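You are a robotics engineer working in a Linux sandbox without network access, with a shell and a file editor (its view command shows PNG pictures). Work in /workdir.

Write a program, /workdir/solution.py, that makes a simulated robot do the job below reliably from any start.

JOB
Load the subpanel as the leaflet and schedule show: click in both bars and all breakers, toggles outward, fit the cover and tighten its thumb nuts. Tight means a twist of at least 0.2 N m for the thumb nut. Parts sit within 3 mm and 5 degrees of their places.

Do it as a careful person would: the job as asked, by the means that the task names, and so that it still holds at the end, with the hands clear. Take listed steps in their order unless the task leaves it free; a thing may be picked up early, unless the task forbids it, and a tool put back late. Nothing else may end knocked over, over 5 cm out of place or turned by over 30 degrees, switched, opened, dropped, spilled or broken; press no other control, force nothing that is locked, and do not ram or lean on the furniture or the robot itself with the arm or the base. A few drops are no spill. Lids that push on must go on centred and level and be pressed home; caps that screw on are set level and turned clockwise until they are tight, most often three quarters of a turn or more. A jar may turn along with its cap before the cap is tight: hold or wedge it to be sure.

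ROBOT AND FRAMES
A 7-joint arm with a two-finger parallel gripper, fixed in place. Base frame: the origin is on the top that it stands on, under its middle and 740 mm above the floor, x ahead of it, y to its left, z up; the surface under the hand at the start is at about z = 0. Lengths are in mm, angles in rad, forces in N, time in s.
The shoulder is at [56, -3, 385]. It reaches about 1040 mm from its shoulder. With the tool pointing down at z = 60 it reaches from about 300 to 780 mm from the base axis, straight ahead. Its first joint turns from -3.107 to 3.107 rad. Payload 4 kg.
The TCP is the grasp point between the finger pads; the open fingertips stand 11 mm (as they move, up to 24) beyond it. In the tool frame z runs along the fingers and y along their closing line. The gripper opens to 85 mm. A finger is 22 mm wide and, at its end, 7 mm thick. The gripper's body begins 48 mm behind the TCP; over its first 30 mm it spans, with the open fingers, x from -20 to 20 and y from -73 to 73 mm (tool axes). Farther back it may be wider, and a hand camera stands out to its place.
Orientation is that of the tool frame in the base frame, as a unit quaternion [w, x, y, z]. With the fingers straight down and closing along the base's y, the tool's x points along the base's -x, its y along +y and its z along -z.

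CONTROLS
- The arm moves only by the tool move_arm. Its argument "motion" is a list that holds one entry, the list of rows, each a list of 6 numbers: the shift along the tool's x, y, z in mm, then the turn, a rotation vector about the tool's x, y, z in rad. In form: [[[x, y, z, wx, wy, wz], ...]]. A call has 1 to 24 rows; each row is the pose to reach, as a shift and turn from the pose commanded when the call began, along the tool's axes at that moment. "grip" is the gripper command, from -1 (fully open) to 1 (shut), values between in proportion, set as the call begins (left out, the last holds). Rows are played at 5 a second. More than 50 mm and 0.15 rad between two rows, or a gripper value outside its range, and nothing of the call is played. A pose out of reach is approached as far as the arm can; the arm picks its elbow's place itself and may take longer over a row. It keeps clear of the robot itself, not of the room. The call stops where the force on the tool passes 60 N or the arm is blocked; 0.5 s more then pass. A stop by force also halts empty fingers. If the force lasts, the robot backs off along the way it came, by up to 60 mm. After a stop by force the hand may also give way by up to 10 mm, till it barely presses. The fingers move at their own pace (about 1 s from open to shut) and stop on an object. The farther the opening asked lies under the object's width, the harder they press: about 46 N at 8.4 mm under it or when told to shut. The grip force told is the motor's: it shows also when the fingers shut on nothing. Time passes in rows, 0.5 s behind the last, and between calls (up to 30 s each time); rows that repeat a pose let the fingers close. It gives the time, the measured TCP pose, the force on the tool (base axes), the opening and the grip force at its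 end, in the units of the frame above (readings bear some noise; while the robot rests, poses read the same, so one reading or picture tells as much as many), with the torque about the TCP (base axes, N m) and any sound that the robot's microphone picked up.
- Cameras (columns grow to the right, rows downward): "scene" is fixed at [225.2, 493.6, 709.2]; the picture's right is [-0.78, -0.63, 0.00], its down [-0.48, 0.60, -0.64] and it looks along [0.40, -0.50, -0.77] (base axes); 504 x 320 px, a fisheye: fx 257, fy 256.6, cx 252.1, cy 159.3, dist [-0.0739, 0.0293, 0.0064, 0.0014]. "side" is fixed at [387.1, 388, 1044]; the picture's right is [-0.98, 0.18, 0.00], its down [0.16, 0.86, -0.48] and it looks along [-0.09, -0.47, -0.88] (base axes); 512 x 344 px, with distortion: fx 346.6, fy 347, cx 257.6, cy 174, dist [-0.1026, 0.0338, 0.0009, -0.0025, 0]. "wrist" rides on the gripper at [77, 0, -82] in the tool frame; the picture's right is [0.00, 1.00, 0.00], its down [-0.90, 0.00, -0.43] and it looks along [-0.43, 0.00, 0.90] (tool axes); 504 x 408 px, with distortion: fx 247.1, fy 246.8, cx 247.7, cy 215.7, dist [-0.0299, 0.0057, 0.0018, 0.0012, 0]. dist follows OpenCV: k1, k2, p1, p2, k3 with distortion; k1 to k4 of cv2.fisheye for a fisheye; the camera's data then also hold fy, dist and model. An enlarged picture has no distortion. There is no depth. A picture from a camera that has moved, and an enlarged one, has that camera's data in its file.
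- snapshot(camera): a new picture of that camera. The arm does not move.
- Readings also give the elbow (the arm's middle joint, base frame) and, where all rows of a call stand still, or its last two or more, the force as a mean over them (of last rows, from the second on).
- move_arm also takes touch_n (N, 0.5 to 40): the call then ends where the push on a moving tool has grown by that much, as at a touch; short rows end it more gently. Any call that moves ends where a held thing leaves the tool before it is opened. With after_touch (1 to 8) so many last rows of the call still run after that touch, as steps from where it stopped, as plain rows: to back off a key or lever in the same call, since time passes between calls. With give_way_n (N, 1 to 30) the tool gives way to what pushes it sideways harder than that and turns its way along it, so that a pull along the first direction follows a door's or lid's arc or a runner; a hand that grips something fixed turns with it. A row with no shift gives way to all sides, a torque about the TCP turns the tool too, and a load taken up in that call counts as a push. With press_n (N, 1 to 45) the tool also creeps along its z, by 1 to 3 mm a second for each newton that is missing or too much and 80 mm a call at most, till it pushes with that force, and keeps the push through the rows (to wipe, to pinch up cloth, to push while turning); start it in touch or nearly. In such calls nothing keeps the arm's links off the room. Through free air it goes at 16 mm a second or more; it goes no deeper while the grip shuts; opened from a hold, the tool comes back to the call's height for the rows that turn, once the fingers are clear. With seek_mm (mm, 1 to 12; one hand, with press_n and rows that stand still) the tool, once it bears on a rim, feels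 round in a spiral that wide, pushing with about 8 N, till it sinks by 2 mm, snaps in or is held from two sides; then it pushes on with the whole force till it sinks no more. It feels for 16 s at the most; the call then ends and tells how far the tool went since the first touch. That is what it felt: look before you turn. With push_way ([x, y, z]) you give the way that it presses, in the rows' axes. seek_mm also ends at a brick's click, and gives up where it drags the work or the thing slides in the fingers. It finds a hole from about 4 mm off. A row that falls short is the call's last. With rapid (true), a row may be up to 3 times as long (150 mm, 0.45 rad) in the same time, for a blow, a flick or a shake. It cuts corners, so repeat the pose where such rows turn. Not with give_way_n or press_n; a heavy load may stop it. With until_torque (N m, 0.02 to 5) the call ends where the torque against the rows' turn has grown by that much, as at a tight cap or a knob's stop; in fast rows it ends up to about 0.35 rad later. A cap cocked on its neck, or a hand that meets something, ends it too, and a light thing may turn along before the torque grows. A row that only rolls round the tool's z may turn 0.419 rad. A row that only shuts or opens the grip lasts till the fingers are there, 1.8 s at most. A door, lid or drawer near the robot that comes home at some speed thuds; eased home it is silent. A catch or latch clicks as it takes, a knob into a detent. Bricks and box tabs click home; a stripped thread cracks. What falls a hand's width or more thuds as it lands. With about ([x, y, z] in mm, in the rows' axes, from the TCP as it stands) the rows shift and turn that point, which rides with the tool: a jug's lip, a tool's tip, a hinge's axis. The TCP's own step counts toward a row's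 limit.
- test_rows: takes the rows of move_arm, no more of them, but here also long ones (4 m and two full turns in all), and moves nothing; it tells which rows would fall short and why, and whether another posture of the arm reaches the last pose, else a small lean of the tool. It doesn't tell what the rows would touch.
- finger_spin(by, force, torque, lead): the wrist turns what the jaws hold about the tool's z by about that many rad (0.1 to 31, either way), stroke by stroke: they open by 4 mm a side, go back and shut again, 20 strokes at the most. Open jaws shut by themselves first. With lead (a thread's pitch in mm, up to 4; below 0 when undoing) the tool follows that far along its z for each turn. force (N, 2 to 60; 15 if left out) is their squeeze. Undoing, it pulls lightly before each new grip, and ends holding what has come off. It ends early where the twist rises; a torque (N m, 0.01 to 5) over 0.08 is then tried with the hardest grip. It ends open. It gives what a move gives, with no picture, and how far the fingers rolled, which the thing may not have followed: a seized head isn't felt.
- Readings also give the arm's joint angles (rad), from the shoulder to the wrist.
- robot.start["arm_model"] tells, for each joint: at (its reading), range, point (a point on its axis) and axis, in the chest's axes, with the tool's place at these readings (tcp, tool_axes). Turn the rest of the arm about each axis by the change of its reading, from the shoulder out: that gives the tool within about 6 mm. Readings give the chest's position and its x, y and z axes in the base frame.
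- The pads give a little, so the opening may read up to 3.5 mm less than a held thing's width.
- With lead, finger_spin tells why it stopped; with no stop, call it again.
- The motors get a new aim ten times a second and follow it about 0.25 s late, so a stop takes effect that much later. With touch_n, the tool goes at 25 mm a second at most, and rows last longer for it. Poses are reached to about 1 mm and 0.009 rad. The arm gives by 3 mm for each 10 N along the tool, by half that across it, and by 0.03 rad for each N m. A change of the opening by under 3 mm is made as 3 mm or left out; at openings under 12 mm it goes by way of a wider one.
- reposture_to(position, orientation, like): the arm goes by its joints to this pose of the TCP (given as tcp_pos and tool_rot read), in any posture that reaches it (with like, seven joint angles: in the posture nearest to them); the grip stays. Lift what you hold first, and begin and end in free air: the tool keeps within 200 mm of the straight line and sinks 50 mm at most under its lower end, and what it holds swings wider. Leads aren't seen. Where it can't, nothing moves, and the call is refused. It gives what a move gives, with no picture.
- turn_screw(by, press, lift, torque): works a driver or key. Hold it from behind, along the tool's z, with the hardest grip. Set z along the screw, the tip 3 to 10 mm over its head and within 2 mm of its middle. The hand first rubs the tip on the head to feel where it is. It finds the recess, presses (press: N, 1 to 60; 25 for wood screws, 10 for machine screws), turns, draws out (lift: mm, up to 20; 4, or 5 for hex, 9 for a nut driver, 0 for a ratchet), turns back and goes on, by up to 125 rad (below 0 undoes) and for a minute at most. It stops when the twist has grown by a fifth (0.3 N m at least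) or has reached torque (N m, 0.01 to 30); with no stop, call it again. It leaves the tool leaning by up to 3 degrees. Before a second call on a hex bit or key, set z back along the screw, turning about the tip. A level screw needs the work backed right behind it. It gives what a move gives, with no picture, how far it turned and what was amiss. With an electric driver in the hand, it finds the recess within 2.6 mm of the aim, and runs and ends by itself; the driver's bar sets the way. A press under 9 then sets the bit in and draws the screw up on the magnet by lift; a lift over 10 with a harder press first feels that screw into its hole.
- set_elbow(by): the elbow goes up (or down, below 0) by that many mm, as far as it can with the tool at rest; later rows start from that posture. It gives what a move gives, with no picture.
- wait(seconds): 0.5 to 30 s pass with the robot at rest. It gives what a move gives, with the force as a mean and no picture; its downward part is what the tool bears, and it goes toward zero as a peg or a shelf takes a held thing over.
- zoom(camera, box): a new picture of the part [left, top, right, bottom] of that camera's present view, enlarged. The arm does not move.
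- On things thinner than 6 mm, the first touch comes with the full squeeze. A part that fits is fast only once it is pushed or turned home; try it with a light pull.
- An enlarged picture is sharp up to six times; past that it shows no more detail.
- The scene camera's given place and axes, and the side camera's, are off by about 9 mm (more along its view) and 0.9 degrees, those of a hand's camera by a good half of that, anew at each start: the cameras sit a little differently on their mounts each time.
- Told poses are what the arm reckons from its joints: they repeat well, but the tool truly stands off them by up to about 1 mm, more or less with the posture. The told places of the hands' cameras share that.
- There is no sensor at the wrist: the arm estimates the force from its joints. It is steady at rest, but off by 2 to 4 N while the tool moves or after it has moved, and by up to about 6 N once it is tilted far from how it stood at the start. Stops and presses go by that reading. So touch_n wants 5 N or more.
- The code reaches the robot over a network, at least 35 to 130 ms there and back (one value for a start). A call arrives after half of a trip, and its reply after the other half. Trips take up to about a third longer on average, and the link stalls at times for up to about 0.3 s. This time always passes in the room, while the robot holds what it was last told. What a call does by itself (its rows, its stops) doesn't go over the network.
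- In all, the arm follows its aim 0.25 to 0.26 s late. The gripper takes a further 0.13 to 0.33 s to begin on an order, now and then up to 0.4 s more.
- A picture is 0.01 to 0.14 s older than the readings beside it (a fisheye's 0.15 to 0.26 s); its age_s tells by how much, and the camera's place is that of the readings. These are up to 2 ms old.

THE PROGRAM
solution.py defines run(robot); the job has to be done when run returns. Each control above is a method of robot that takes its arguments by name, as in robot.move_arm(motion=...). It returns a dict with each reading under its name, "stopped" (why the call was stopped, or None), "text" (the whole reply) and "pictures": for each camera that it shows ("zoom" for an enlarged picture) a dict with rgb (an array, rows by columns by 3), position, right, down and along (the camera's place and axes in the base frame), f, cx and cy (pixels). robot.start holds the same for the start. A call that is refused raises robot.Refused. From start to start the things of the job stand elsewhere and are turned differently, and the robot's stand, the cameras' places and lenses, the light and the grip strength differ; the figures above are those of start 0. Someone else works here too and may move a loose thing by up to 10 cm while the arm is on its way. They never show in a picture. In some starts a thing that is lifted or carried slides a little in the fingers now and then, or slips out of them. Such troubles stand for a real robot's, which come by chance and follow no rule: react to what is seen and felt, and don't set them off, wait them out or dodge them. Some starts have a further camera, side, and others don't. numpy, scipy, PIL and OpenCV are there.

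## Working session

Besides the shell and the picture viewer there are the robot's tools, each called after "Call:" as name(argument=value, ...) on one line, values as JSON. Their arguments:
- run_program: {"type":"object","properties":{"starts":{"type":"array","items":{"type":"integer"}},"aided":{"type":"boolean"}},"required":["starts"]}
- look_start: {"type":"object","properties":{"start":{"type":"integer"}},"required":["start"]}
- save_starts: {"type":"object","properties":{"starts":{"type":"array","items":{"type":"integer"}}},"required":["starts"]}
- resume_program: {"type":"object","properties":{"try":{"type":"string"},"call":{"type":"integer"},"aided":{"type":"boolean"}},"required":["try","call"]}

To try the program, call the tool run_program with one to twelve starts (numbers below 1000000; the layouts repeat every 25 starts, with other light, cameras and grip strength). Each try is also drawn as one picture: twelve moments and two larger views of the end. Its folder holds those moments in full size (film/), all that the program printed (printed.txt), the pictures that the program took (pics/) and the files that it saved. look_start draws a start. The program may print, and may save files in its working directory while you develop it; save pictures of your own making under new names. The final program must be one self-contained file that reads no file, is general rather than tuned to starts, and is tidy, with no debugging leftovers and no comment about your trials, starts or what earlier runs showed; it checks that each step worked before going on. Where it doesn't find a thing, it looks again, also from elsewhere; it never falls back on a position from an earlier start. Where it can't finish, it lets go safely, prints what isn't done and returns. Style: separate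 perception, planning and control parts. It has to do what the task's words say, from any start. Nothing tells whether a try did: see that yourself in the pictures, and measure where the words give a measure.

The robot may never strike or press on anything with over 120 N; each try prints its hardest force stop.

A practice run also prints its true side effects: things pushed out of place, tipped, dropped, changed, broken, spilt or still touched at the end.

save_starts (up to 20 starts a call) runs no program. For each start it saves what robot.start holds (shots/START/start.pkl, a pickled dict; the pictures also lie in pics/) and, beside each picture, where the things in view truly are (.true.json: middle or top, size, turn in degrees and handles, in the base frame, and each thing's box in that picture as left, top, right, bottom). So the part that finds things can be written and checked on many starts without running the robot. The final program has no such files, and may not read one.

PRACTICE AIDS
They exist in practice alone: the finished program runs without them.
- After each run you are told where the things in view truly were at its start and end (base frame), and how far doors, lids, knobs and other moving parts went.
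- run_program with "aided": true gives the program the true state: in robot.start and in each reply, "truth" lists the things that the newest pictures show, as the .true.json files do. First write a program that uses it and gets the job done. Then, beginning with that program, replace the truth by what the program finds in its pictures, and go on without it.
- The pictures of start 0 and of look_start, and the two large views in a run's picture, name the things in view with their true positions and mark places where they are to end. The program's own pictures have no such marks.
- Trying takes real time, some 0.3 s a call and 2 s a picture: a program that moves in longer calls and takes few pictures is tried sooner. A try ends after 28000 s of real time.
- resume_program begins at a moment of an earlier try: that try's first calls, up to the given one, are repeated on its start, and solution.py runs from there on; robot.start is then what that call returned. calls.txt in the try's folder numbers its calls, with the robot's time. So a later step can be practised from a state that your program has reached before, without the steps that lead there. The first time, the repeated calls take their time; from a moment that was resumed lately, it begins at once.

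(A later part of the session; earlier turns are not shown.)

```bash
cd /workdir && cat src/c_vision.py src/d_search.py
```

```text
# ======================================================================================
# Perception: pictures, and fitting a shape's edges to them
# ======================================================================================

class View:
    """A picture of the hand camera, with the place of the camera and of the fingers."""

    def __init__(self, picture, told, opening, mount):
        self.rgb = picture['rgb']
        self.tone = cv2.GaussianBlur(np.sqrt(self.rgb.astype(np.float32) + 4), (0, 0), 0.7)
        self.size = np.array(self.rgb.shape[1::-1])
        self.focal = np.array([picture['f'], picture.get('fy', picture['f'])], float)
        self.centre = np.array([picture['cx'], picture['cy']], float)
        self.distortion = picture.get('dist', np.zeros(5))
        self.told, self.tool = told, told @ inverse(CAMERA_ON_TOOL)
        self.fingers = (fingers(int(round(opening))) + box(30, 38, (-90, -64))).at(self.tool)
        self.remount(mount)

    def remount(self, mount):
        """Takes account of how the camera truly sits on its mount."""
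        self.pose = self.told @ mount
        self.eye = self.pose[:3, 3]

    def project(self, points):
        local = (points - self.eye) @ self.pose[:3, :3]
        depth = np.maximum(local[..., 2], 1e-3)
        x, y = np.clip(local[..., 0] / depth, -2, 2), np.clip(local[..., 1] / depth, -2, 2)
        k1, k2, p1, p2, k3 = self.distortion
        r2 = x * x + y * y
        radial = 1 + r2 * (k1 + r2 * (k2 + r2 * k3))
        bent = np.stack([x * radial + 2 * p1 * x * y + p2 * (r2 + 2 * x * x),
                         y * radial + 2 * p2 * x * y + p1 * (r2 + 2 * y * y)], -1)
        return bent * self.focal + self.centre

    def grain(self, point):
        """The size of a pixel there, in mm."""
        return np.linalg.norm(point - self.eye) / self.focal[0]

    def frames(self, points, border=4):
        pixels = self.project(points)
        return ((pixels > border) & (pixels < self.size - 1 - border)).all(-1)

    def shows(self, points, blockers):
        """Tells which points lie in the picture with neither the fingers nor a blocker before them."""
        shown = self.frames(points)
        if shown.any():
            middle = points[shown].mean(0)
            spread = np.linalg.norm(points[shown] - middle, axis=1).max()
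            sight = np.linspace(middle, self.eye, int(np.linalg.norm(self.eye - middle) / 30) + 2)
            blockers = self.fingers.grown(1.5) + blockers
            near = blockers[blockers.distance(sight).min(1) < spread + 15]
            shown[shown] = ~near.hide(points[shown], self.eye)
        return shown

    def sample(self, image, pixels):
        flat = pixels.reshape(len(pixels), -1, 2).astype(np.float32)
        values = cv2.remap(image, flat, None, cv2.INTER_LINEAR, borderMode=cv2.BORDER_REPLICATE)
        return values.reshape(pixels.shape[:-1] + image.shape[2:])

    def colours(self, points):
        return self.sample(self.rgb, self.project(points)) if len(points) else np.zeros((0, 3))


@dataclass
class Edges:
    """What pictures show across a shape's edges: per edge point, the nearest steps in colour."""
    point: np.ndarray
    across: np.ndarray
    pixel: np.ndarray       # mm per pixel across the edge
    length: np.ndarray      # of the point's piece of edge, in pixels
    offset: np.ndarray
    strength: np.ndarray

    @staticmethod
    def joined(parts):
        return Edges(*(np.concatenate(column) for column in zip(*(vars(part).values() for part in parts))))

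    def match(self, moved, spread):
        """Offset and weight of the step that suits each point best once it has moved across."""
        spread = np.maximum(spread, 0.7 * self.pixel)[:, None]
        weight = self.strength * np.exp(-0.5 * ((self.offset - moved[..., None]) / spread) ** 2)
        best = weight.argmax(-1)
        return self.offset[np.arange(len(self.point)), best], weight.max(-1)

    def slopes(self, pivot):
        """How far each point moves across its edge for a shift, and a turn about the pivot."""
        return np.hstack([self.across, np.cross(self.point - pivot, self.across)])


def find_edges(shape, pose, view, reach, blockers):
    """Looks for colour steps within `reach` of each visible edge point; None if there are few."""
    eye = apply(inverse(pose), view.eye)
    sight, grain = unit(shape.points - eye), np.linalg.norm(shape.points - eye, axis=1) / view.focal[0]
    facing = np.linalg.norm(np.cross(sight, shape.tangents), axis=1)
    resolved = shape.outline | (abs((sight * shape.discs).sum(1)) > 2.5 * grain)
    seen = (facing > 0.3) & resolved & view.frames(apply(pose, shape.points))
    seen[seen] = ~shape.body.grown(-0.15).hide(shape.sharp[seen], eye)
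    seen[seen] = view.shows(apply(pose, shape.points[seen]), blockers)
    if seen.sum() < 6:
        return None
    point, tangent = apply(pose, shape.points[seen]), shape.tangents[seen] @ pose[:3, :3].T
    across = unit(np.cross(point - view.eye, tangent))
    at = view.project(point)
    along = unit(view.project(point + 0.5 * tangent) - at)
    normal = along[:, ::-1] * [-1, 1]
    per_mm = ((view.project(point + 0.5 * across) - at) * normal).sum(1) * 2
    normal, pixel = normal * np.sign(per_mm)[:, None], 1 / abs(per_mm)
    span = int(np.clip(reach / np.median(pixel), 2, 60)) + 2
    run = np.arange(-span, span + 0.1, 0.5)
    grid = (at[:, None, None] + run[:, None, None] * normal[:, None, None]
            + np.array([-1.5, 0, 1.5])[:, None] * along[:, None, None])
    strip = view.sample(view.tone, grid)
    profile = strip.mean(2)
    step = np.linalg.norm(profile[:, 2:] - profile[:, :-2], axis=2)
    askew = np.linalg.norm(strip[:, 2:-2, 2] - strip[:, 2:-2, 0], axis=2) / 3
    before, here, after = step[:, :-2], step[:, 1:-1], step[:, 2:]
    peak = (here > before) & (here >= after)
    offset = run[2:-2] + 0.25 * (before - after) / np.minimum(before + after - 2 * here, -1e-6)
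    clear = np.maximum(here - askew, 0) * peak
    strength = clear ** 2 / (clear ** 2 + 0.3 ** 2)
    order = np.argsort(-strength * (1 - 0.3 * abs(run[2:-2]) / span), axis=1)[:, :5]
    strength = np.pad(np.take_along_axis(strength, order, 1), ((0, 0), (0, 5 - order.shape[1])))
    offset = np.pad(np.take_along_axis(offset * peak, order, 1), ((0, 0), (0, 5 - order.shape[1])))
    return Edges(point, across, pixel, (shape.lengths * facing / grain)[seen], offset * pixel[:, None], strength)


def settle(edges, slopes, spread, start=None, known=0.0, worth=20):
    """Least squares on the matched steps, drawn ever tighter. The unknowns are scaled so that
    1 is their usual size; `known` is how far they have strayed from their usual value already.
    The points err together, so they count as no more than `worth` independent ones."""
    change = np.zeros(slopes.shape[1]) if start is None else start
    for width in np.geomspace(max(spread, 0.25), 0.25, 6):
        offset, weight = edges.match(slopes @ change, width)
        weight = weight * worth / max(weight.sum(), worth) / (0.25 * edges.pixel ** 2 + 0.25 ** 2)
        system = slopes.T @ (slopes * weight[:, None]) + np.eye(len(change))
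        change = np.linalg.solve(system, slopes.T @ (weight * offset) - known)
    return change


def scan(edges, slopes, reach):
    """The best of a grid of values of the first three unknowns, and the grid's step in mm."""
    step = max(reach / 5, 0.8 * np.median(edges.pixel))
    ticks = np.arange(-int(reach / step), int(reach / step) + 1) * step
    scale = np.percentile(abs(slopes[:, :3]), 95, axis=0) + 1e-3
    grid = np.array(list(itertools.product(*[ticks[abs(ticks) <= 3 * s] / s for s in scale])))
    some = slice(None, None, len(slopes) // 200 + 1)
    few = Edges(*(column[some] for column in vars(edges).values()))
    votes = few.match(grid @ slopes[some, :3].T, 0.6 * step)[1] @ few.length
    return np.pad(grid[votes.argmax()], (0, slopes.shape[1] - 3)), step


def freedom(shifts, turns):
    """The ways that a thing may move, as columns (shift, turn in rad) of their usual size. The
    first two shifts and the first turn are the ones that are searched widely."""
    columns = [np.r_[v, 0, 0, 0] for v in shifts] + [np.r_[0, 0, 0, np.radians(v)] for v in turns]
    columns.insert(2, columns.pop(len(shifts)))
    return np.column_stack(columns)


FLAT = freedom([10 * X, 10 * Y], [10 * Z])
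NEARLY_FLAT = freedom([2 * X, 2 * Y, 0.6 * Z], [2 * Z, 0.15 * X, 0.15 * Y])
ALMOST_FIXED = freedom([1.5 * X, 1.5 * Y, 1.0 * Z], [0.3 * Z, 0.15 * X, 0.15 * Y])
ANY_WAY = freedom([10 * X, 10 * Y, 10 * Z], [10 * Z, 5 * X, 5 * Y])


@dataclass
class Fit:
    pose: np.ndarray
    score: float = 0.0      # the share of the visible edges that the pictures bear out
    seen: float = 0.0       # how many edge points were visible, against all in the shape's outline
    weight: float = 0.0     # how many pixels of edge speak for it, beyond what chance gives


def fit(shape, pose, views, ways, reach, blockers=Boxes()):
    """Moves the shape in the given ways until its edges lie on those of the pictures."""
    result, total = Fit(pose), np.zeros(ways.shape[1])
    for window in [reach] + [w for w in (3.0, 1.2) if w < reach]:
        found = [find_edges(shape, result.pose, view, 1.3 * window, blockers) for view in views]
        if not any(found):
            return Fit(result.pose)
        edges = Edges.joined([part for part in found if part])
        pivot = apply(result.pose, shape.middle)
        slopes = edges.slopes(pivot) @ ways
        start, spread = scan(edges, slopes, window) if window == reach > 1.5 else (None, window / 3)
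        change = settle(edges, slopes, spread, start, total)
        total += change
        motion = ways @ change
        matched = edges.match(slopes @ change, 0.4)[1]
        result = Fit(shift(motion[:3]) @ about(pivot, twist(motion[3:])) @ result.pose, matched.mean(),
                     len(slopes) / shape.outline.sum(), (matched - 0.3) @ edges.length)
    return result


def fit_in_hand(shape, grip, was_up, view, blockers):
    """Where a part lies between the pads, and whether it has slid there. Unless it has, its slant and
    its height along `was_up` (in its own frame) are known from the table that it was taken off."""
    pose, closing = view.tool @ inverse(grip.pose), view.tool[:3, 1]
    up = pose[:3, :3] @ was_up
    level = np.cross(closing, up)
    unmoved = fit(shape, pose, [view], freedom([2 * level, 0.6 * up, 0.5 * closing],
                                               [0.15 * closing, 0.3 * up, 0.15 * level]), 4, blockers)
    ways = freedom([2 * level, 2 * up, 0.5 * closing], [2.5 * closing, 0.4 * up, 0.4 * level])
    pinch = apply(view.tool, (fingertip(grip.width) - 7) * Z)
    guesses = [shift(-drop * unit(Z - closing * closing[2])) @ about(pinch, turn(closing, angle)) @ pose
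               for drop in range(0, 36, 5) for angle in np.r_[-45:46:7.5]]
    moved = max((fit(shape, guess, [view], ways, 4, blockers) for guess in guesses
                 if shape.body.at(guess).distance(pinch[None]).min() < 9), key=lambda each: each.weight, default=unmoved)
    return (moved, True) if moved.weight > 1.35 * unmoved.weight + 20 else (unmoved, False)


def calibrate(shape, pose, views):
    """Finds how the camera sits on its mount, and the pose of a thing that it saw from several sides."""
    usual = np.r_[[6.0] * 3, [0.012] * 3]
    mount, total = SAME, np.zeros(9)
    for view in views:
        view.remount(mount)
    loose = [fit(shape, fit(shape, pose, [view], FLAT, 22).pose, [view], ANY_WAY, 5) for view in views]
    good = [(view, each.pose) for view, each in zip(views, loose) if each.score > 0.7 * max(f.score for f in loose)]
    for stage in range(4):
        found, slopes = [], []
        for view, own_pose in good:
            edges = find_edges(shape, own_pose if stage == 0 else pose, view, 2.0, Boxes())
            if stage == 0:
                moved = edges.point - apply(pose @ inverse(own_pose), edges.point)
                edges.offset = edges.match(np.zeros(len(moved)), 0.5)[0][:, None] + (moved * edges.across).sum(1)[:, None]
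                edges.strength = edges.strength.max(1, keepdims=True)
            on_mount = -edges.slopes(view.eye) @ np.kron(np.eye(2), view.pose[:3, :3]) * usual
            found.append(edges)
            slopes.append(np.hstack([on_mount, edges.slopes(pose[:3, 3]) @ FLAT * 10]))
        change = settle(Edges.joined(found), np.vstack(slopes), 20 if stage == 0 else 1.0, None, total, 1000)
        total += change
        mount = mount @ shift(change[:3] * usual[:3]) @ twist(change[3:6] * usual[3:])
        motion = FLAT @ change[6:] * 10
        pose = shift(motion[:3]) @ about(pose[:3, 3], twist(motion[3:])) @ pose
        for view in views:
            view.remount(mount)
    return mount, fit(shape, pose, views, FLAT, 1.2)


# ======================================================================================
# Perception: searching the table for things
# ======================================================================================

def shade(rgb):
    """Lightness, warmth (red over blue) and greenness of colours, each on a log scale."""
    return np.log(np.asarray(rgb, np.float32) + 8) @ np.float32([[1 / 3, 1, -0.5], [1 / 3, 0, 1], [1 / 3, -1, -0.5]])


def table_shade(views):
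    """The shade of the wooden top, which makes up the warmer part of the ground round the robot."""
    ground = np.array([radius * heading(angle) for radius in range(200, 600, 20) for angle in range(-90, 90, 3)])
    shades = np.vstack([shade(view.colours(ground[view.shows(ground, Boxes())])) for view in views])
    return np.median(shades[shades[:, 1] > np.percentile(shades[:, 1], 45)], axis=0)


class PlanMap:
    """The edges and tints that several pictures agree on, as seen from straight above, level by level."""
    WAYS = 12
    GREY, NOT_GREY, WARM, NOT_WARM = range(WAYS, WAYS + 4)

    def __init__(self, views, table, low, high, cell, blockers=Boxes()):
        self.views, self.table, self.blockers = views, table, blockers
        self.low, self.cell = np.array(low[:2], float), cell
        self.size = ((np.array(high[:2]) - self.low) / cell).astype(int) // 4 * 4
        self.levels = {}

    def layer(self, view, height):
        """One picture laid flat at this height: edge directions (as doubled angles), warmth and weight."""
        columns, rows = ((np.arange(n // 4) * 4 + 1.5) * self.cell + start for n, start in zip(self.size, self.low))
        points = np.stack(np.meshgrid(columns, rows, height), -1)[:, :, 0]
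        steepness = unit(view.eye - points)[..., 2]
        usable = view.frames(points, 6) & (steepness > 0.55)
        if not usable.any():
            return 0.0
        usable[usable] = ~(view.fingers.grown(3) + self.blockers).hide(points[usable], view.eye)
        weight = cv2.erode((usable * steepness ** 4).astype(np.float32), np.ones((2, 2)))
        pixels, weight = (cv2.resize(a.astype(np.float32), self.size) for a in (view.project(points), weight))
< truncated lines 278-283 >
...]) - self.table[1]
        return np.stack([(xx - yy) / energy, 2 * xy / energy, warmth, np.ones_like(xx)]) * weight

    def level(self, height):
        """Votes (up to 100) in each cell for an edge facing each of the ways, and for the tints."""
        if height not in self.levels:
            total = np.zeros((4, *self.size[::-1]), np.float32)
            for view in self.views:
                total += self.layer(view, height)
            cos, sin, warmth, sure = total / (total[3] + 0.03)
            doubled = 2 * np.pi * np.arange(self.WAYS) / self.WAYS
            edges = [np.maximum(cos * np.cos(a) + sin * np.sin(a), -0.2) for a in doubled]
            grey, warm = (np.clip(10 * sign * warmth - 1.4, -1, 1) * sure for sign in (-1, 1))
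            self.levels[height] = [(100 * image).astype(np.int16) for image in edges + [grey, -grey, warm, -warm]]
        return self.levels[height]

    def match(self, shape, rest, count, yaws=(-180, 180)):
        """The most likely poses of a shape that rests like this, turned within this range."""
        points, facing, tint = plan_marks(shape, rest)
        levels = [self.level(int(round(z / 8) * 8)) for z in points[:, 2]]
        radius = np.linalg.norm(points[:, :2], axis=1).max()
        pad = int(radius / self.cell) + 2
        padded = {id(level): [np.pad(image, pad) for image in level] for level in {id(l): l for l in levels}.values()}
        width, depth = self.size
        best, best_yaw = np.zeros((depth, width), np.int16), np.zeros((depth, width), np.float32)
        for yaw in np.arange(*yaws, np.degrees(1.5 * self.cell / radius)):
            cells = np.rint(apply(turn(Z, yaw), points)[:, :2] / self.cell).astype(int) + pad
            ways = np.rint((facing + np.radians(yaw)) / np.pi * self.WAYS).astype(int) % self.WAYS
            votes = np.zeros_like(best)
            for level, channel, (u, v) in zip(levels, np.where(tint, tint, ways), cells):
                votes += padded[id(level)][channel][v:v + depth, u:u + width]
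            best_yaw[votes > best] = yaw
            np.maximum(best, votes, out=best)
        found = []
        for _ in range(count):
            v, u = np.unravel_index(best.argmax(), best.shape)
            if best[v, u] < 15 * len(points):
                break
            pose = shift(*(self.low + self.cell * np.array([u, v])), 0) @ turn(Z, best_yaw[v, u]) @ rest
            found.append(Fit(pose, best[v, u] / 100 / len(points)))
            cv2.circle(best, (int(u), int(v)), int(max(0.3 * radius, 12) / self.cell), 0, -1)
        return found


def plan_marks(shape, rest):
    """What a resting shape shows from above: points, with the way that the edge there faces or
    else the tint to be found there. Points just round the shape are to show the table."""
    def some(rows, count):
        return np.resize(dice.permutation(rows), (count * bool(len(rows)), 5))

    dice = np.random.default_rng(0)
    points, tangents = apply(rest, shape.points), shape.tangents @ rest[:3, :3].T
    upper = shape.outline & (abs(tangents[:, 2]) < 0.1) & (points[:, 2] > 1)
    for side in range(0, 360, 90):
        eye = apply(inverse(rest), 5000 * Z + 100 * heading(side))
        upper &= ~shape.body.grown(-0.15).hide(shape.sharp + 0.5 * rest[2, :3], eye)
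    marks = [some(np.column_stack([points, np.arctan2(tangents[:, 0], -tangents[:, 1]), 0 * upper])[upper], 96)]

    body, margin = shape.body.at(rest), 2 + 0.03 * shape.radius
    spots = dice.uniform(-1, 1, (3000, 3)) * (shape.radius + 4 * margin) * (X + Y)
    tops = spots + body.top(spots)[:, None] * Z
    around = np.array([body.top(spots + margin * k * heading(a)) > 0 for k in (1, 3) for a in range(0, 360, 45)])
    warm = (shape.warm.at(rest).distance(tops) < 1.5).any(0)
    inner = around[:8].all(0) & (tops[:, 2] > 0)
    beside = around[8:].any(0) & ~around[:8].any(0) & (tops[:, 2] == 0)
    outside = PlanMap.NOT_GREY if (inner & ~warm).any() else PlanMap.NOT_WARM
    for chosen, tint in ((inner & ~warm, PlanMap.GREY), (inner & warm, PlanMap.WARM), (beside, outside)):
        marks.append(some(np.column_stack([tops, 0 * warm, tint + 0 * warm])[chosen], 32))
    marks = np.vstack(marks)
    return marks[:, :3], marks[:, 3], marks[:, 4].astype(int)


def shown_share(view, shape, pose, blockers):
    return view.shows(apply(pose, shape.points[::len(shape.points) // 30 + 1]) + 0.5 * Z, blockers).mean()


def best_views(views, shape, pose, blockers, count=3):
    """The pictures that show most of a thing, and most sharply."""
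    worth = np.array([shown_share(view, shape, pose, blockers) ** 2 / view.grain(pose[:3, 3]) for view in views])
    return [views[i] for i in np.argsort(-worth)[:count] if worth[i] > 0.15 * worth.max()]


def face_shades(boxes, share, solids, views, steepest=-0.5):
    """The shades that pictures show on the faces of some boxes; `steepest` leaves out upright faces."""
    points, normals = boxes.faces(share)
    shades = [np.zeros((0, 3))]
    for view in views:
        facing = points[((unit(view.eye - points) * normals).sum(1) > 0.35) & (normals[:, 2] > steepest)]
        shades.append(shade(view.colours(facing[view.shows(facing, solids)])))
    return np.vstack(shades)


def breaker_misfits(model, pose, views, blockers, table):
    """How badly the colours of body and toggle suit each kind of breaker of this width."""
    boxes = model.shape.body.at(pose)
    body = face_shades(boxes[1:3], 0.6, boxes + blockers, views, steepest=0.5)
    toggle = face_shades(boxes[3:], 0.45, boxes + blockers, views)
    misfits = {}
    for kind in (kind for kind in KINDS if kind.model is model):
        misfits[kind] = abs(np.median(body[:, 0]) - table[0] - kind.lightness) if len(body) else 0.5
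        if len(body) and len(toggle):
            seen, due = np.array([np.median(toggle, 0) - np.median(body, 0), kind.toggle]) * [0.4, 1, 2]
            misfits[kind] += np.linalg.norm(seen - due * np.clip(seen @ due / (due @ due), 0.6, 1.6))
        else:
            misfits[kind] += 0.25
    return misfits


def screw_evidence(shape, pose, views, blockers):
    """Above 0 where the pictures show screws on the bar's top or a plain bottom, below 0 for the opposite."""
    along = np.arange(5 - shape.high[1], shape.high[1] - 5, 0.5).reshape(-1, 20)
    evidence = 0.0
    for view, (height, sign) in itertools.product(views, ((17.6, 1), (-0.2, -1))):
        points = apply(pose, along[..., None] * Y + height * Z)
        slant = sign * unit(view.eye - points[:, 10]) @ pose[:3, 2]
        usable = (slant > 0.3) & (view.grain(points[0, 0]) < 2.2 * slant)
        usable &= view.shows(points[:, 0], blockers) & view.shows(points[:, -1], blockers)
        if usable.sum() >= 3:
            profile = shade(view.colours(points[usable])).mean(0)
            ripple = np.linalg.norm(np.fft.rfft(profile, axis=0)[1:4]) / 10
            evidence += sign * np.clip(np.log(ripple / 0.025), -1, 1)
    return evidence


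@dataclass(eq=False)
class Part:
    model: Model
    pose: np.ndarray
    score: float = 0.0
    misfits: dict = field(default_factory=dict)     # how badly it suits each kind
    grain: float = np.inf                           # mm per pixel in the sharpest picture of it
    screws: float = 0.0                             # how clearly a bar's screws were seen

    @property
    def kind(self):
        return min(self.misfits, key=self.misfits.get)

    @property
    def middle(self):
        return apply(self.pose, self.model.shape.middle)

    @property
    def body(self):
        return self.model.shape.body.at(self.pose)

    @property
    def hull(self):
        """The body, with the cover counted as one block."""
        return box(145, 125, (0, 18)).at(self.pose) if self.model is PLATE else self.body


def leading(guesses):
    """The guesses that are promising and not far behind a rival at the same spot."""
    middles, scores = np.array([guess.middle[:2] for guess in guesses]), np.array([guess.score for guess in guesses])
    return [guess for guess, middle in zip(guesses, middles)
            if guess.score > max(0.3, scores[np.linalg.norm(middles - middle, axis=1) < 25].max() - 0.12)]


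def judge(model, guess, views, blockers, table, ways=FLAT, reach=5.0):
    """Fits a part near the guess and scores it by its edges and its colours."""
    shape = model.shape
    views = best_views(views, shape, guess, blockers)
    found = fit(shape, guess, views, ways, reach, blockers)
    part = Part(model, found.pose, misfits={kind: 0.0 for kind in KINDS if kind.model is model})
    warmth = face_shades(part.body[:3] if model in BREAKERS else part.body, 0.7, part.body + blockers, views)[:, 1]
    if found.score > 0.2 and len(warmth):
        tinted = (warmth - table[1]) * (1 if len(shape.warm) else -1) > 0.08
        part.score = found.score * min(1, found.seen / 0.2) * min(1, tinted.mean() / 0.7)
        part.grain = min(view.grain(part.middle) for view in views)
    if part.score and model in BREAKERS:
        part.misfits = breaker_misfits(model, part.pose, views, blockers, table)
        part.score -= 0.25 * min(part.misfits[part.kind], 0.8)
    if part.score and model in BARS:
        part.screws = screw_evidence(shape, part.pose, views, blockers)
        if part.screws < 0:
            part.pose, part.screws = part.pose @ about(8.5 * Z, turn(Y, 180)), -part.screws
    return part


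class Scene:
    """What is known of the worktop: the panel, the boards behind it, and the parts."""
    FAMILIES = ((PLATE,), BREAKERS, (LONG,), (SHORT,), (KNOB,))

    def __init__(self, table):
        self.table = table
        self.panel, self.boards = None, {}
        self.loose, self.fitted = [], []

    def fixtures(self):
        return solid(STAND, FENCE.at(self.panel), *(shape.body.at(pose) for shape, pose in self.boards.items()))

    def solids(self, without=None, with_panel=True):
        parts = [part.body for part in self.loose + self.fitted if part is not without]
        return solid(self.fixtures(), *parts, *([PANEL.body.at(self.panel)] if with_panel else []))

    def move_panel(self, pose):
        """Takes over a newer sighting of the panel, which stays flat on the table."""
        pose = frame(pose[:3, 3] * (X + Y), pose[:3, 0], Z)
        for part in self.fitted:
            part.pose = pose @ inverse(self.panel) @ part.pose
        self.panel = pose

    def region(self):
        corners = box(630, (-400, 440), 0).at(self.panel).corners()
        return np.maximum(corners.min(0)[:2], REACH[0]), np.minimum(corners.max(0)[:2], REACH[1])

    def candidates(self, kind):
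        """The loose parts that are of this kind, or may be for all that was seen of them."""
        family = next(family for family in self.FAMILIES if kind.model in family)
        return [part for part in self.loose if part.kind is kind or part.grain > SHARP and part.model in family]

    def panel_guesses(self, views):
        return [found.pose for found in PlanMap(views, self.table, *REACH, 5.0).match(PANEL, SAME, 3)]

    def find_boards(self, views):
        """Looks for the leaflet and the schedule, which face the panel's front more or less."""
        yaw = bearing(self.panel[:3, 0])
        self.boards = {}
        for shape in (LEAFLET, SCHEDULE_BOARD):
            blockers = self.fixtures() + PANEL_HULL.at(self.panel)
            guesses = PlanMap(views, self.table, *REACH, 5.0, blockers).match(shape, SAME, 10, (yaw - 25, yaw + 25))
            fits = [(guess.score, fit(shape, guess.pose, best_views(views, shape, guess.pose, blockers), FLAT, 30, blockers))
                    for guess in guesses if shape.body.gaps(guess.pose, blockers)[0] > -15]
            score, pose = max(((vote + found.score, found.pose) for vote, found in fits), key=lambda pair: pair[0],
                              default=(0, None))
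            if score > 0.8:
                self.boards[shape] = pose

    def track(self, views):
        """Refits the loose parts in view; drops and returns those that are no longer there."""
        gone = []
        for part in self.loose:
            blockers = self.solids(without=part)
            if max(shown_share(view, part.model.shape, part.pose, blockers) for view in views) > 0.75:
                now = judge(part.model, part.pose, views, blockers, self.table)
                if now.score > LIKELY and now.grain < 1.5 * part.grain:
                    vars(part).update(vars(now))
                elif now.score < UNLIKELY:
                    gone.append(part)
        self.loose = [part for part in self.loose if part not in gone]
        return gone

    def search(self, views, low, high, models, thorough=False):
        """Adds the parts of these models that the pictures show in a region, or corrects them.
        A thorough search also tries the ways to lie that only a fall brings about."""
        fixed, plan = self.fixtures() + PANEL_HULL.at(self.panel), None
        for family in (family for family in self.FAMILIES if set(family) & set(models)):
            if PLATE in family:
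                self.search_map(PlanMap(views, self.table, low, high, 5.0, fixed), family, thorough)
                continue
            covers = [part.hull for part in self.loose if part.model is PLATE and not thorough]
            plan = plan or PlanMap(views, self.table, low, high, 3.0, solid(fixed, *covers))
            self.search_map(plan, family, thorough)

    def search_map(self, plan, family, thorough):
        guesses = [Part(model, found.pose, found.score) for model in family
                   for rest in model.rests(model.lying + model.fallen * thorough)
                   for found in plan.match(model.shape, rest, 20 if family is BREAKERS else 6)]
        rivals = []
        for guess in leading([guess for guess in guesses if guess.body.gaps(SAME, plan.blockers)[0] > -7]):
            beside = [part.body for part in self.loose if part.body.gaps(SAME, guess.body)[0] > -4]
            rivals.append(judge(guess.model, guess.pose, plan.views, solid(plan.blockers, *beside), self.table))
        for part in sorted(rivals, key=lambda rival: -rival.score):
            if part.score > LIKELY and part.body.gaps(SAME, plan.blockers)[0] > -3:
                self.admit(part)

    def admit(self, part):
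        """Takes a sighting in, unless it overlaps a part that is better founded."""
        def merit(sighting):
            return sighting.score * (0.6 if sighting.model in BARS else 1)

        clashes = [other for other in self.loose if part.body.gaps(SAME, other.body)[0] < -4
                   or part.model is other.model is PLATE]
        if all(merit(part) > merit(other) and part.grain < 1.5 * other.grain for other in clashes):
            self.loose = [other for other in self.loose if other not in clashes] + [part]


LIKELY, UNLIKELY = 0.33, 0.2    # scores
SHARP = 1.0                     # mm per pixel
REACH = (-450, -950), (950, 950)
```

```bash
cd /workdir && cat src/e_plan.py src/f_control.py
```

```text
# ======================================================================================
# Planning: the arm's reach and its routes
# ======================================================================================

SHOULDER = np.array([60.0, 0.0, 384.8])
UPPER_ARM, FOREARM, WRIST = 420.8, 314.3, 309.5
NEAREST, FARTHEST = 251.0, 720.0        # the wrist's centre from the shoulder
LEAST_LEAN = 0.17                       # of the upper arm, in rad: more upright, the elbow wanders off
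DOWN = turn(Y, 180) @ turn(Z, 180)      # fingers down, camera ahead
TABLE = box(2000, 2000, (-50, -1))


class Setback(Exception):
    """A step can't be done, or didn't work, as things stand."""


class Missing(Setback):
    """A part is nowhere to be seen."""


class Posture:
    """How the arm stands, with its elbow up, for each of many poses of the tool. With a `reserve`
    of 1 the poses have to keep a little farther from the arm's limits, with -1 they may come nearer."""

    def __init__(self, tools, reserve=0.0):
        tools, self.reserve = np.reshape(tools, (-1, 4, 4)), reserve
        self.wrist = tools[:, :3, 3] - WRIST * tools[:, :3, 2]
        arm = self.wrist - SHOULDER
        self.span = np.linalg.norm(arm, axis=1)
        self.swing = np.arctan2(arm[:, 1], arm[:, 0])
        bend = np.arccos(np.clip((self.span ** 2 - UPPER_ARM ** 2 - FOREARM ** 2) / (2 * UPPER_ARM * FOREARM), -1, 1))
        self.lean = (np.arccos(arm[:, 2] / self.span)
                     - np.arctan2(FOREARM * np.sin(bend), UPPER_ARM + FOREARM * np.cos(bend)))
        forearm = Rotation.from_euler('ZY', np.column_stack([self.swing, self.lean + bend])).as_matrix()
        self.elbow = self.wrist - FOREARM * forearm[:, :, 2]
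        m = forearm.transpose(0, 2, 1) @ tools[:, :3, :3] * [-1, -1, 1]
        self.flex = np.arccos(np.clip(m[:, 2, 2], -1, 1))
        self.tuck = m[:, 0, 2]      # how far the hand bends inward; bent outward, the wrist is apt to flip over
        self.roll = -np.arctan2(m[:, 1, 0] - m[:, 0, 1], m[:, 0, 0] + m[:, 1, 1])
        self.wring = -np.arctan2(m[:, 1, 2], self.tuck) * np.minimum(1, self.flex / 0.4)

    @property
    def reachable(self):
        room = [(self.span - NEAREST) / 3, (FARTHEST - self.span) / 3, (self.lean - LEAST_LEAN) / 0.02,
                (2.6 - abs(self.swing)) / 0.02, (1.9 - self.flex) / 0.02, (self.tuck + 0.1 * self.flex ** 2) / 0.02,
                (2.8 - abs(self.roll)) / 0.02, (2.8 - abs(self.roll - self.wring)) / 0.02]
        return np.min(room, axis=0) > self.reserve

    @property
    def strain(self):
        """Grows toward the joints' ends; infinite beyond them."""
        excess = np.maximum([abs(self.roll - self.wring) - 1.5, abs(self.wring) - 0.6, NEAREST + 15 - self.span,
                             self.span - FARTHEST + 40, 0.35 - self.lean, 0.2 - self.tuck], 0)
        return np.where(self.reachable, [0.33, 0.5, 2e-3, 3e-4, 10, 10] @ excess ** 2, np.inf)

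    def forearm_gap(self, obstacles):
        points = np.linspace(self.wrist, self.elbow, 5).reshape(-1, 3)
        tall = obstacles[obstacles.middle[:, 2] + np.linalg.norm(obstacles.half, axis=1) > 150]
        return tall.distance(points).min(0, initial=1e3).reshape(5, -1).min(0) - 50


def within_reach(tools):
    """The tool's poses, each moved outward or inward just as far as the arm needs."""
    arm = tools[:, :3, 3] - WRIST * tools[:, :3, 2] - SHOULDER
    out = np.linalg.norm(arm[:, :2], axis=1)
    least, most = (np.sqrt(np.maximum(span ** 2 - arm[:, 2] ** 2, 0)) for span in (NEAREST, FARTHEST))
    drop = arm[:, 2] - UPPER_ARM * np.cos(LEAST_LEAN)
    least = np.maximum(least, UPPER_ARM * np.sin(LEAST_LEAN) + np.sqrt(np.maximum(FOREARM ** 2 - drop ** 2, 0)))
    tools = tools.copy()
    tools[:, :2, 3] += unit(arm[:, :2]) * (np.clip(out, np.maximum(least, 150), most) - out)[:, None]
    return tools


def coordinates(tool):
    """A pose as swing, distance and height of the wrist, tilt against the upright, and roll."""
    wrist = tool[:3, 3] - WRIST * tool[:3, 2] - SHOULDER
    swing = np.arctan2(wrist[1], wrist[0])
    local = twist(-swing * Z) @ tool
    tilt = unit(np.cross(-Z, local[:3, 2])) * np.arccos(np.clip(-local[2, 2], -1, 1))
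    roll = np.radians(bearing((twist(-tilt) @ local)[:3, 0]))
    return np.r_[swing, apply(twist(-swing * Z), tool[:3, 3] - SHOULDER), tilt[:2], roll]


def sweep(start, end, count):
    """Poses from one set of coordinates to another, both included."""
    steps = np.linspace(start, end, count)
    swing = Rotation.from_rotvec(np.outer(steps[:, 0], Z))
    tilt = Rotation.from_rotvec(np.pad(steps[:, 4:6], ((0, 0), (0, 1))))
    tools = np.tile(SAME, (count, 1, 1))
    tools[:, :3, :3] = (swing * tilt * Rotation.from_rotvec(np.outer(steps[:, 6], Z))).as_matrix() @ DOWN[:3, :3]
    tools[:, :3, 3] = swing.apply(steps[:, 1:4]) + SHOULDER
    return tools


def travel(start, end):
    """About how far the hand goes between coordinates, with turns counted as ways too."""
    change = (end - start) * [450, 1, 1, 1, 330, 330, 200]
    return np.linalg.norm(change, axis=-1)


def plan_route(start, goal, body, obstacles):
    """Poses that take the hand, whose solid is `body`, clear of everything; and its gap at each."""
    obstacles = obstacles + TABLE
    ends = np.array([start, goal])
    end_gaps = np.minimum(body.gaps(ends, obstacles), 20) - 1.5

    def leg(a, b):
        wanted = sweep(a, b, int(travel(a, b) / 9) + 2)
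        tools = within_reach(wanted)
        offsets = np.linalg.norm(tools[:, None, :3, 3] - ends[:, :3, 3], axis=2)
        tools[offsets.min(1) < 1] = wanted[offsets.min(1) < 1]
        posture, gaps = Posture(tools, -1.5), body.gaps(tools, obstacles, 40)
        needed = np.minimum((end_gaps + 0.2 * np.maximum(offsets - 10, 0)).min(1), 20)
        fine = (posture.reachable | (offsets[:, 0] < 25)) & (gaps >= needed) & (posture.forearm_gap(obstacles) > 10)
        return (tools, gaps) if fine.all() else None

    nodes = [coordinates(start), coordinates(goal)]
    for tool in (start, goal):
        offsets = [height * Z for height in (30, 70, 120, 190, 280)] + [-80 * tool[:3, 2], -160 * tool[:3, 2]]
        offsets += [110 * heading(angle) + height * Z for angle in range(0, 360, 60) for height in (20, 90)]
        stops = [coordinates(via) for via in within_reach(np.array([shift(offset) @ tool for offset in offsets]))]
        nodes += stops + [stop * [1, 1, 1, 1, 0, 0, 1] for stop in stops[1:5]] + [stops[4] * [1, 1, 1, 1, 0, 0, 0]]
    nodes = np.array(nodes)
    lengths = travel(nodes[:, None], nodes[None]) + 25
    stuck = [k for k in range(2, len(nodes)) if leg(nodes[k], nodes[k]) is None]
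    lengths[stuck], lengths[:, stuck] = np.inf, np.inf
    legs = {}
    for _ in range(400):
        costs, before = dijkstra(lengths, indices=1, return_predecessors=True)
        if np.isinf(costs[0]):
            break
        node, route = 0, []
        while node != 1:
            pair = node, before[node]
            if pair not in legs:
                legs[pair] = leg(nodes[node], nodes[before[node]])
            if legs[pair] is None:
                lengths[pair] = lengths[pair[::-1]] = np.inf
                break
            route.append(legs[pair])
            node = before[node]
        else:
            return route
    raise Setback('no clear route')


def camera_poses(target, toward_eye, distance):
    """Poses of the tool that show the target from that side, in the picture's part beyond the fingers."""
    ahead = frame(target + distance * toward_eye, X, -toward_eye)
    return np.array([ahead @ turn(Z, roll) @ turn(X, -8) @ inverse(CAMERA_ON_TOOL) for roll in range(0, 360, 20)])


def lookouts(targets, sides, distance, start, opening, obstacles, blockers=Boxes(), roll=None):
    """Poses of the tool for a picture of these points, best first; `sides` are (way to the eye, drawback)."""
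    middle, options = targets.mean(0), []
    for toward_eye, drawback in sides:
        tools = camera_poses(middle, toward_eye, distance)
        posture = Posture(tools)
        cost = drawback + posture.strain + 4 * blockers.hide(targets, middle + distance * toward_eye).mean()
        cost += (travel(coordinates(start), np.array([coordinates(tool) for tool in tools])) / 800 if roll is None
                 else 3 * abs(posture.roll - roll))
        cost[np.minimum(hand(opening).gaps(tools, obstacles + TABLE), posture.forearm_gap(obstacles)) < 25] = np.inf
        options.append((cost.min(), tools[cost.argmin()]))
    return [tool for cost, tool in sorted(options, key=lambda option: option[0]) if np.isfinite(cost)]


def overlook(swing, distance=480):
    """A pose high over everything, from which the camera sees the worktop on that side."""
    return shift(SHOULDER * X + distance * heading(swing) + 400 * Z) @ turn(Z, swing) @ turn(Y, -12) @ DOWN


def slanted(degrees, toward):
    return np.cos(np.radians(degrees)) * Z + np.sin(np.radians(degrees)) * unit(toward)


def facing(normal):
    """Sides from which to look at a face."""
    return [(slanted(slant, heading(bearing(normal) + aside)), abs(slant - 50) / 40 + abs(aside) / 40)
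            for slant in (30, 40, 50, 60) for aside in (-40, -20, 0, 20, 40)] if abs(normal[2]) < 0.5 else FROM_ABOVE


FROM_ABOVE = [(Z, 0.0)] + [(slanted(slant, heading(angle)), slant / 40) for slant in (18, 36) for angle in range(0, 360, 45)]


# ======================================================================================
# Planning: grips, and setting a part down on the way to turn it over
# ======================================================================================

APPROACH = 35.0     # the hand comes to a grip, and leaves it, along the fingers over this distance


def grip_costs(poses, grips, obstacles, in_panel=False, leeway=0.0):
    """How awkward each grip is on the part at each pose; infinite where it can't be taken.
    A grip that is already taken gets some leeway, since it is never quite as planned."""
    poses = np.reshape(poses, (-1, 4, 4))
    if not len(poses):
        return np.zeros((0, len(grips)))
    tools = poses[:, None] @ np.array([grip.pose for grip in grips])
    backed = tools @ shift(-APPROACH * Z)
    costs = (Posture(tools, 1 - leeway).strain + np.where(Posture(backed).span > NEAREST - 4, 0, np.inf))
    costs = costs.reshape(len(poses), -1)
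    costs += np.array([grip.drawback for grip in grips]) + (5 if in_panel else 1.2) * (1 + tools[..., 2, 2])
    costs[tools[..., 2, 2] > (-0.7 if in_panel else 0.05) + 0.02 * leeway] = np.inf
    obstacles = obstacles + TABLE
    for width in {grip.width for grip in grips}:
        mine = np.array([grip.width == width for grip in grips])
        opening = grips[mine.argmax()].opening(in_panel)
        for body, where in ((fingers(int(width)), tools), (hand(opening), tools), (hand(opening), backed)):
            chosen = np.isfinite(costs) & mine
            if chosen.any():
                gaps = body.gaps(where[chosen], obstacles, 12)
                costs[chosen] += np.where(gaps > (1 if in_panel else 2) - leeway, (12 - gaps) / 30, np.inf)
    chosen = np.isfinite(costs)
    if chosen.any():
        costs[chosen] += np.where(Posture(tools[chosen]).forearm_gap(obstacles) > 15, 0, np.inf)
    return costs


def free_spots(scene, part, count=5):
    """Roomy spots on the table, within easy reach and not far out of the part's way."""
    grid = np.array([(x, y, 0) for x in range(-520, 521, 20) for y in range(-280, 341, 20)])
    spots = apply(scene.panel, grid)
    room = scene.solids(without=part).distance(spots + 10 * Z).min(0)
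    out = np.linalg.norm(spots[:, :2] - SHOULDER[:2], axis=1)
    detour = sum(np.linalg.norm(spots - point, axis=1) for point in (part.middle, scene.panel[:3, 3]))
    cost = detour / 400 + np.maximum(abs(out - 450) - 60, 0) / 50 + np.maximum(130 - room, 0) / 30
    cost[(room < 62) | (abs(np.arctan2(spots[:, 1], spots[:, 0] - SHOULDER[0])) > 2.1)] = np.inf
    chosen = []
    while len(chosen) < count and np.isfinite(cost.min()):
        chosen.append((spots[cost.argmin()], cost.min()))
        cost[np.linalg.norm(spots - chosen[-1][0], axis=1) < 90] = np.inf
    return chosen


class Transfer:
    """The cheapest chain of grips and stops on the table that takes a part to its place, or,
    with no place, just out of the way."""
    STOP = 2.0

    def __init__(self, scene, part, place):
        self.model, self.obstacles = part.model, scene.solids(without=part)
        self.goals = [scene.panel @ place.pose @ turn(Z, yaw) for yaw in part.model.yaws] if place else []
        stops = [(shift(spot) @ turn(Z, yaw) @ rest, cost / 3) for spot, cost in free_spots(scene, part)
                 for rest in part.model.rests(part.model.parked) for yaw in range(0, 360, 30)]
        stops = [(pose, cost) for pose, cost in stops if part.model.shape.body.gaps(pose, self.obstacles)[0] > 10]
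        self.poses = np.array(self.goals + [pose for pose, _ in stops])
        self.costs = self.costs_at_targets(self.model.grips)
        toll = np.array([0.0] * len(self.goals) + [self.STOP + cost for _, cost in stops])
        self.remaining = np.where(toll > 0, np.inf, 0) if place else toll
        for _ in range(4):
            self.once_held = (self.costs + self.remaining[:, None]).min(0)
            if place:
                self.remaining = np.where(toll > 0, toll + (self.costs + self.once_held).min(1), 0)

    def costs_at_targets(self, grips, leeway=0.0):
        unfit = [0 if grip.firm else np.inf for grip in grips]
        return np.vstack([grip_costs(self.goals, grips, self.obstacles, True, leeway) + unfit,
                          grip_costs(self.poses[len(self.goals):], grips, self.obstacles, False, leeway)])

    def grips(self, pose):
        """The grips that can be taken on the part at this pose, best first."""
        costs = grip_costs(pose, self.model.grips, self.obstacles)[0] + self.once_held
        return [self.model.grips[k] for k in np.argsort(costs) if np.isfinite(costs[k])]

    def targets(self, held):
        """Where to take the part, which is held like this, best first, and whether that is its place."""
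        costs = self.costs_at_targets([held], leeway=1.5)[:, 0] + self.remaining
        return [(self.poses[k], k < len(self.goals)) for k in np.argsort(costs) if np.isfinite(costs[k])]


def longest_stroke(nut, grip, obstacles):
    """The yaw of the grip on the nut from which it can be turned farthest clockwise, and how far."""
    yaws = np.arange(360, -360, -10)
    tools = np.array([nut @ turn(Z, yaw) @ grip.pose for yaw in yaws])
    posture, best, run = Posture(tools), (0, 0), 0
    free = posture.reachable & (hand(grip.opening()).gaps(tools, obstacles) > 1.5) & (posture.forearm_gap(obstacles) > 15)
    for k in range(1, len(yaws)):
        run = run + 10 if free[k - 1] and free[k] else 0
        best = max(best, (run, yaws[k] + run))
    return best[::-1]


def plan_strokes(nut, obstacles):
    """The grip at which each stroke on a nut begins, and the stroke's length in degrees."""
    options = [(grip, *longest_stroke(nut, grip, obstacles)) for grip in tilted_grips(25, 3.5, range(0, 41, 5), [0])]
    grip, yaw, length = max(options, key=lambda option: min(option[2], 290) / (1 + 2 * option[0].drawback))
    if length < 30:
        raise Setback('there is no room to turn the nut')
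    return Grip(turn(Z, yaw) @ grip.pose, grip.width), min(length, 290)


# ======================================================================================
# Control: the arm, its fingers and its camera
# ======================================================================================

class Slipped(Setback):
    """The part has left the fingers."""


def spaced(tools, steps):
    """Rows along a path of poses, `steps` mm apart; a turn counts by how far it swings the wrist."""
    tools = np.asarray(tools)
    moves = np.linalg.norm(np.diff(tools[:, :3, 3], axis=0), axis=1)
    turns = np.linalg.norm(rotvec(inverse(tools[:-1]) @ tools[1:]), axis=1)
    progress = np.r_[0, np.cumsum(np.maximum(moves, 330 * turns) / steps + 1e-6)]
    marks = np.interp(np.linspace(0, progress[-1], int(progress[-1]) + 2)[1:], progress, np.arange(len(tools)))
    return [blend(tools[int(mark)], tools[int(np.ceil(mark))], mark % 1) for mark in marks]


class Arm:
    """Moves the tool and keeps the latest readings. `aim` is the pose last commanded."""
    STIFFNESS = np.array([6.0, 6.0, 2.9])       # N for each mm that the arm gives, along the tool's axes

    def __init__(self, robot):
        self.robot, self.mount = robot, SAME
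        self.held = None                    # the grip on the part in hand
        self.snaps, self.pops = 0, 0        # how often a part was heard to go home, and to come loose
        self.read(robot.start)
        self.aim, self.camera_offsets = self.tool, []
        self.lens = self.view(robot.start['pictures']['wrist'])

    def read(self, reply):
        self.tool = shift(reply['tcp_pos'])
        self.tool[:3, :3] = Rotation.from_quat(np.roll(reply['tool_rot'], -1)).as_matrix()
        self.force, self.torque = np.array(reply['ft_force']), np.array(reply['torque'])
        self.opening, self.joints, self.elbow = reply['opening'], np.array(reply['joint angles']), reply['elbow']
        heard = reply['text'].partition('heard')[2]
        self.snaps += heard.count('snap') + heard.count('click')
        self.pops += heard.count('pop')

    def view(self, picture):
        """A picture as a view, with the camera's told place brought in line with the tool's."""
        told = frame(picture['position'], np.array(picture['right']), picture['along'])
        self.camera_offsets.append(told[:3, 3] - (self.tool @ CAMERA_ON_TOOL)[:3, 3])
        return View(picture, shift(-np.median(self.camera_offsets, axis=0)) @ told, self.opening, self.mount)

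    def look(self, points=None, margin=12.0):
        """A picture of the hand camera: the whole view, or enlarged round some points."""
        if points is None:
            return self.view(self.robot.snapshot(camera='wrist')['pictures']['wrist'])
        self.lens.told = self.tool @ CAMERA_ON_TOOL
        self.lens.remount(self.mount)
        size, pixels = self.lens.size, self.lens.project(points)
        low, high = np.clip(pixels.min(0), 0, size), np.clip(pixels.max(0), 0, size)
        half = size / 2 * np.clip(((high - low + 2 * margin / self.lens.grain(points.mean(0))) / size).max(), 0.17, 0.95)
        middle = np.clip((low + high) / 2, half, size - half)
        return self.view(self.robot.zoom(camera='wrist', box=np.r_[middle - half, middle + half].tolist())['pictures']['zoom'])

    def play(self, tools, **options):
        """Takes the tool through these poses, one row each. Tells why it stopped early, if it did."""
        tools = np.array(tools)
        while len(tools):
            steps = inverse(self.aim) @ tools[:24]
            rows = np.hstack([steps[:, :3, 3], rotvec(steps)])
            rows = rows[np.cumsum(np.linalg.norm(rows[:, 3:], axis=1) > 2.65) <= 1]
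            reply = self.robot.move_arm(motion=[rows.tolist()], **options)
            self.read(reply)
            self.aim, tools = tools[len(rows) - 1], tools[len(rows):]
            distance, angle = difference(self.aim, self.tool)
            if reply['stopped'] or distance > 2.5 or angle > 1.5:
                self.aim = self.tool
            elif abs(self.force).max() < 8:
                self.aim = blend(self.aim, self.tool, 0.25)
            if self.held and reply['stopped'] and not options:
                self.read(self.robot.wait(seconds=0.5))
            if self.held and self.opening < self.held.width - 6:
                raise Slipped('it slipped out of the fingers')
            if reply['stopped'] or 'out of reach' in reply['text']:
                return reply['stopped'] or 'out of reach'
        return None

    def follow(self, route):
        """Goes along a planned route, more slowly where there is little room, and keeps the elbow up."""
        rows, last = [], self.aim
        for tools, gaps in route:
            rows += spaced([last, *tools[1:]], np.clip(1.2 * np.minimum(gaps[1:], gaps[:-1]), 12, 45))
            last = rows[-1]
            rows += [last] * int(gaps[-1] < 40)
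        for piece in np.array_split(rows, len(rows) // 24 + 1):
            stop = self.play(piece)
            if stop:
                raise Setback(f'the arm was held up on its way: {stop}')
            if Posture(self.tool).elbow[0, 2] - self.elbow[2] > 10:
                self.read(self.robot.set_elbow(by=300))

    def slide(self, goal, step=15.0, **options):
        """Goes straight to a pose."""
        return self.play(spaced([self.aim, goal], step), **options)

    def settle(self, goal, tolerance=0.45):
        """Goes straight to a pose nearby, and works off what the arm falls short."""
        self.slide(goal)
        force = self.force
        for _ in range(3):
            distance, angle = difference(goal, self.tool)
            if max(distance, 1.3 * angle) < tolerance or distance > 4 or np.linalg.norm(self.force - force) > 2.5:
                break
            self.slide(self.aim @ inverse(self.tool) @ goal)

    def touch(self, goal, force=8.0):
        """Goes gently toward a pose; returns how far short of it something stopped the tool."""
        self.slide(goal, 3.0, touch_n=force)
        return difference(goal, self.tool)[0]

    def press(self, force, **options):
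        """Pushes straight down with this force."""
        self.play([self.aim] * 5, press_n=force, push_way=(-self.aim[2, :3]).tolist(), **options)

    def ease(self, weight=0.0):
        """Takes back what the arm has given under a push, so that it rests without strain."""
        for _ in range(4):
            force = self.force + weight * Z
            if np.linalg.norm(force) < 6:
                break
            self.slide(self.aim @ shift(force @ self.tool[:3, :3] / self.STIFFNESS))
        self.aim = self.tool

    def set_fingers(self, opening):
        self.held = None
        if abs(opening - self.opening) > 2:
            self.play([self.aim], grip=float(1 - 2 * opening / FULL_OPENING))

    def back_off(self, distance=APPROACH):
        self.slide(self.aim @ shift(-distance * Z))
```

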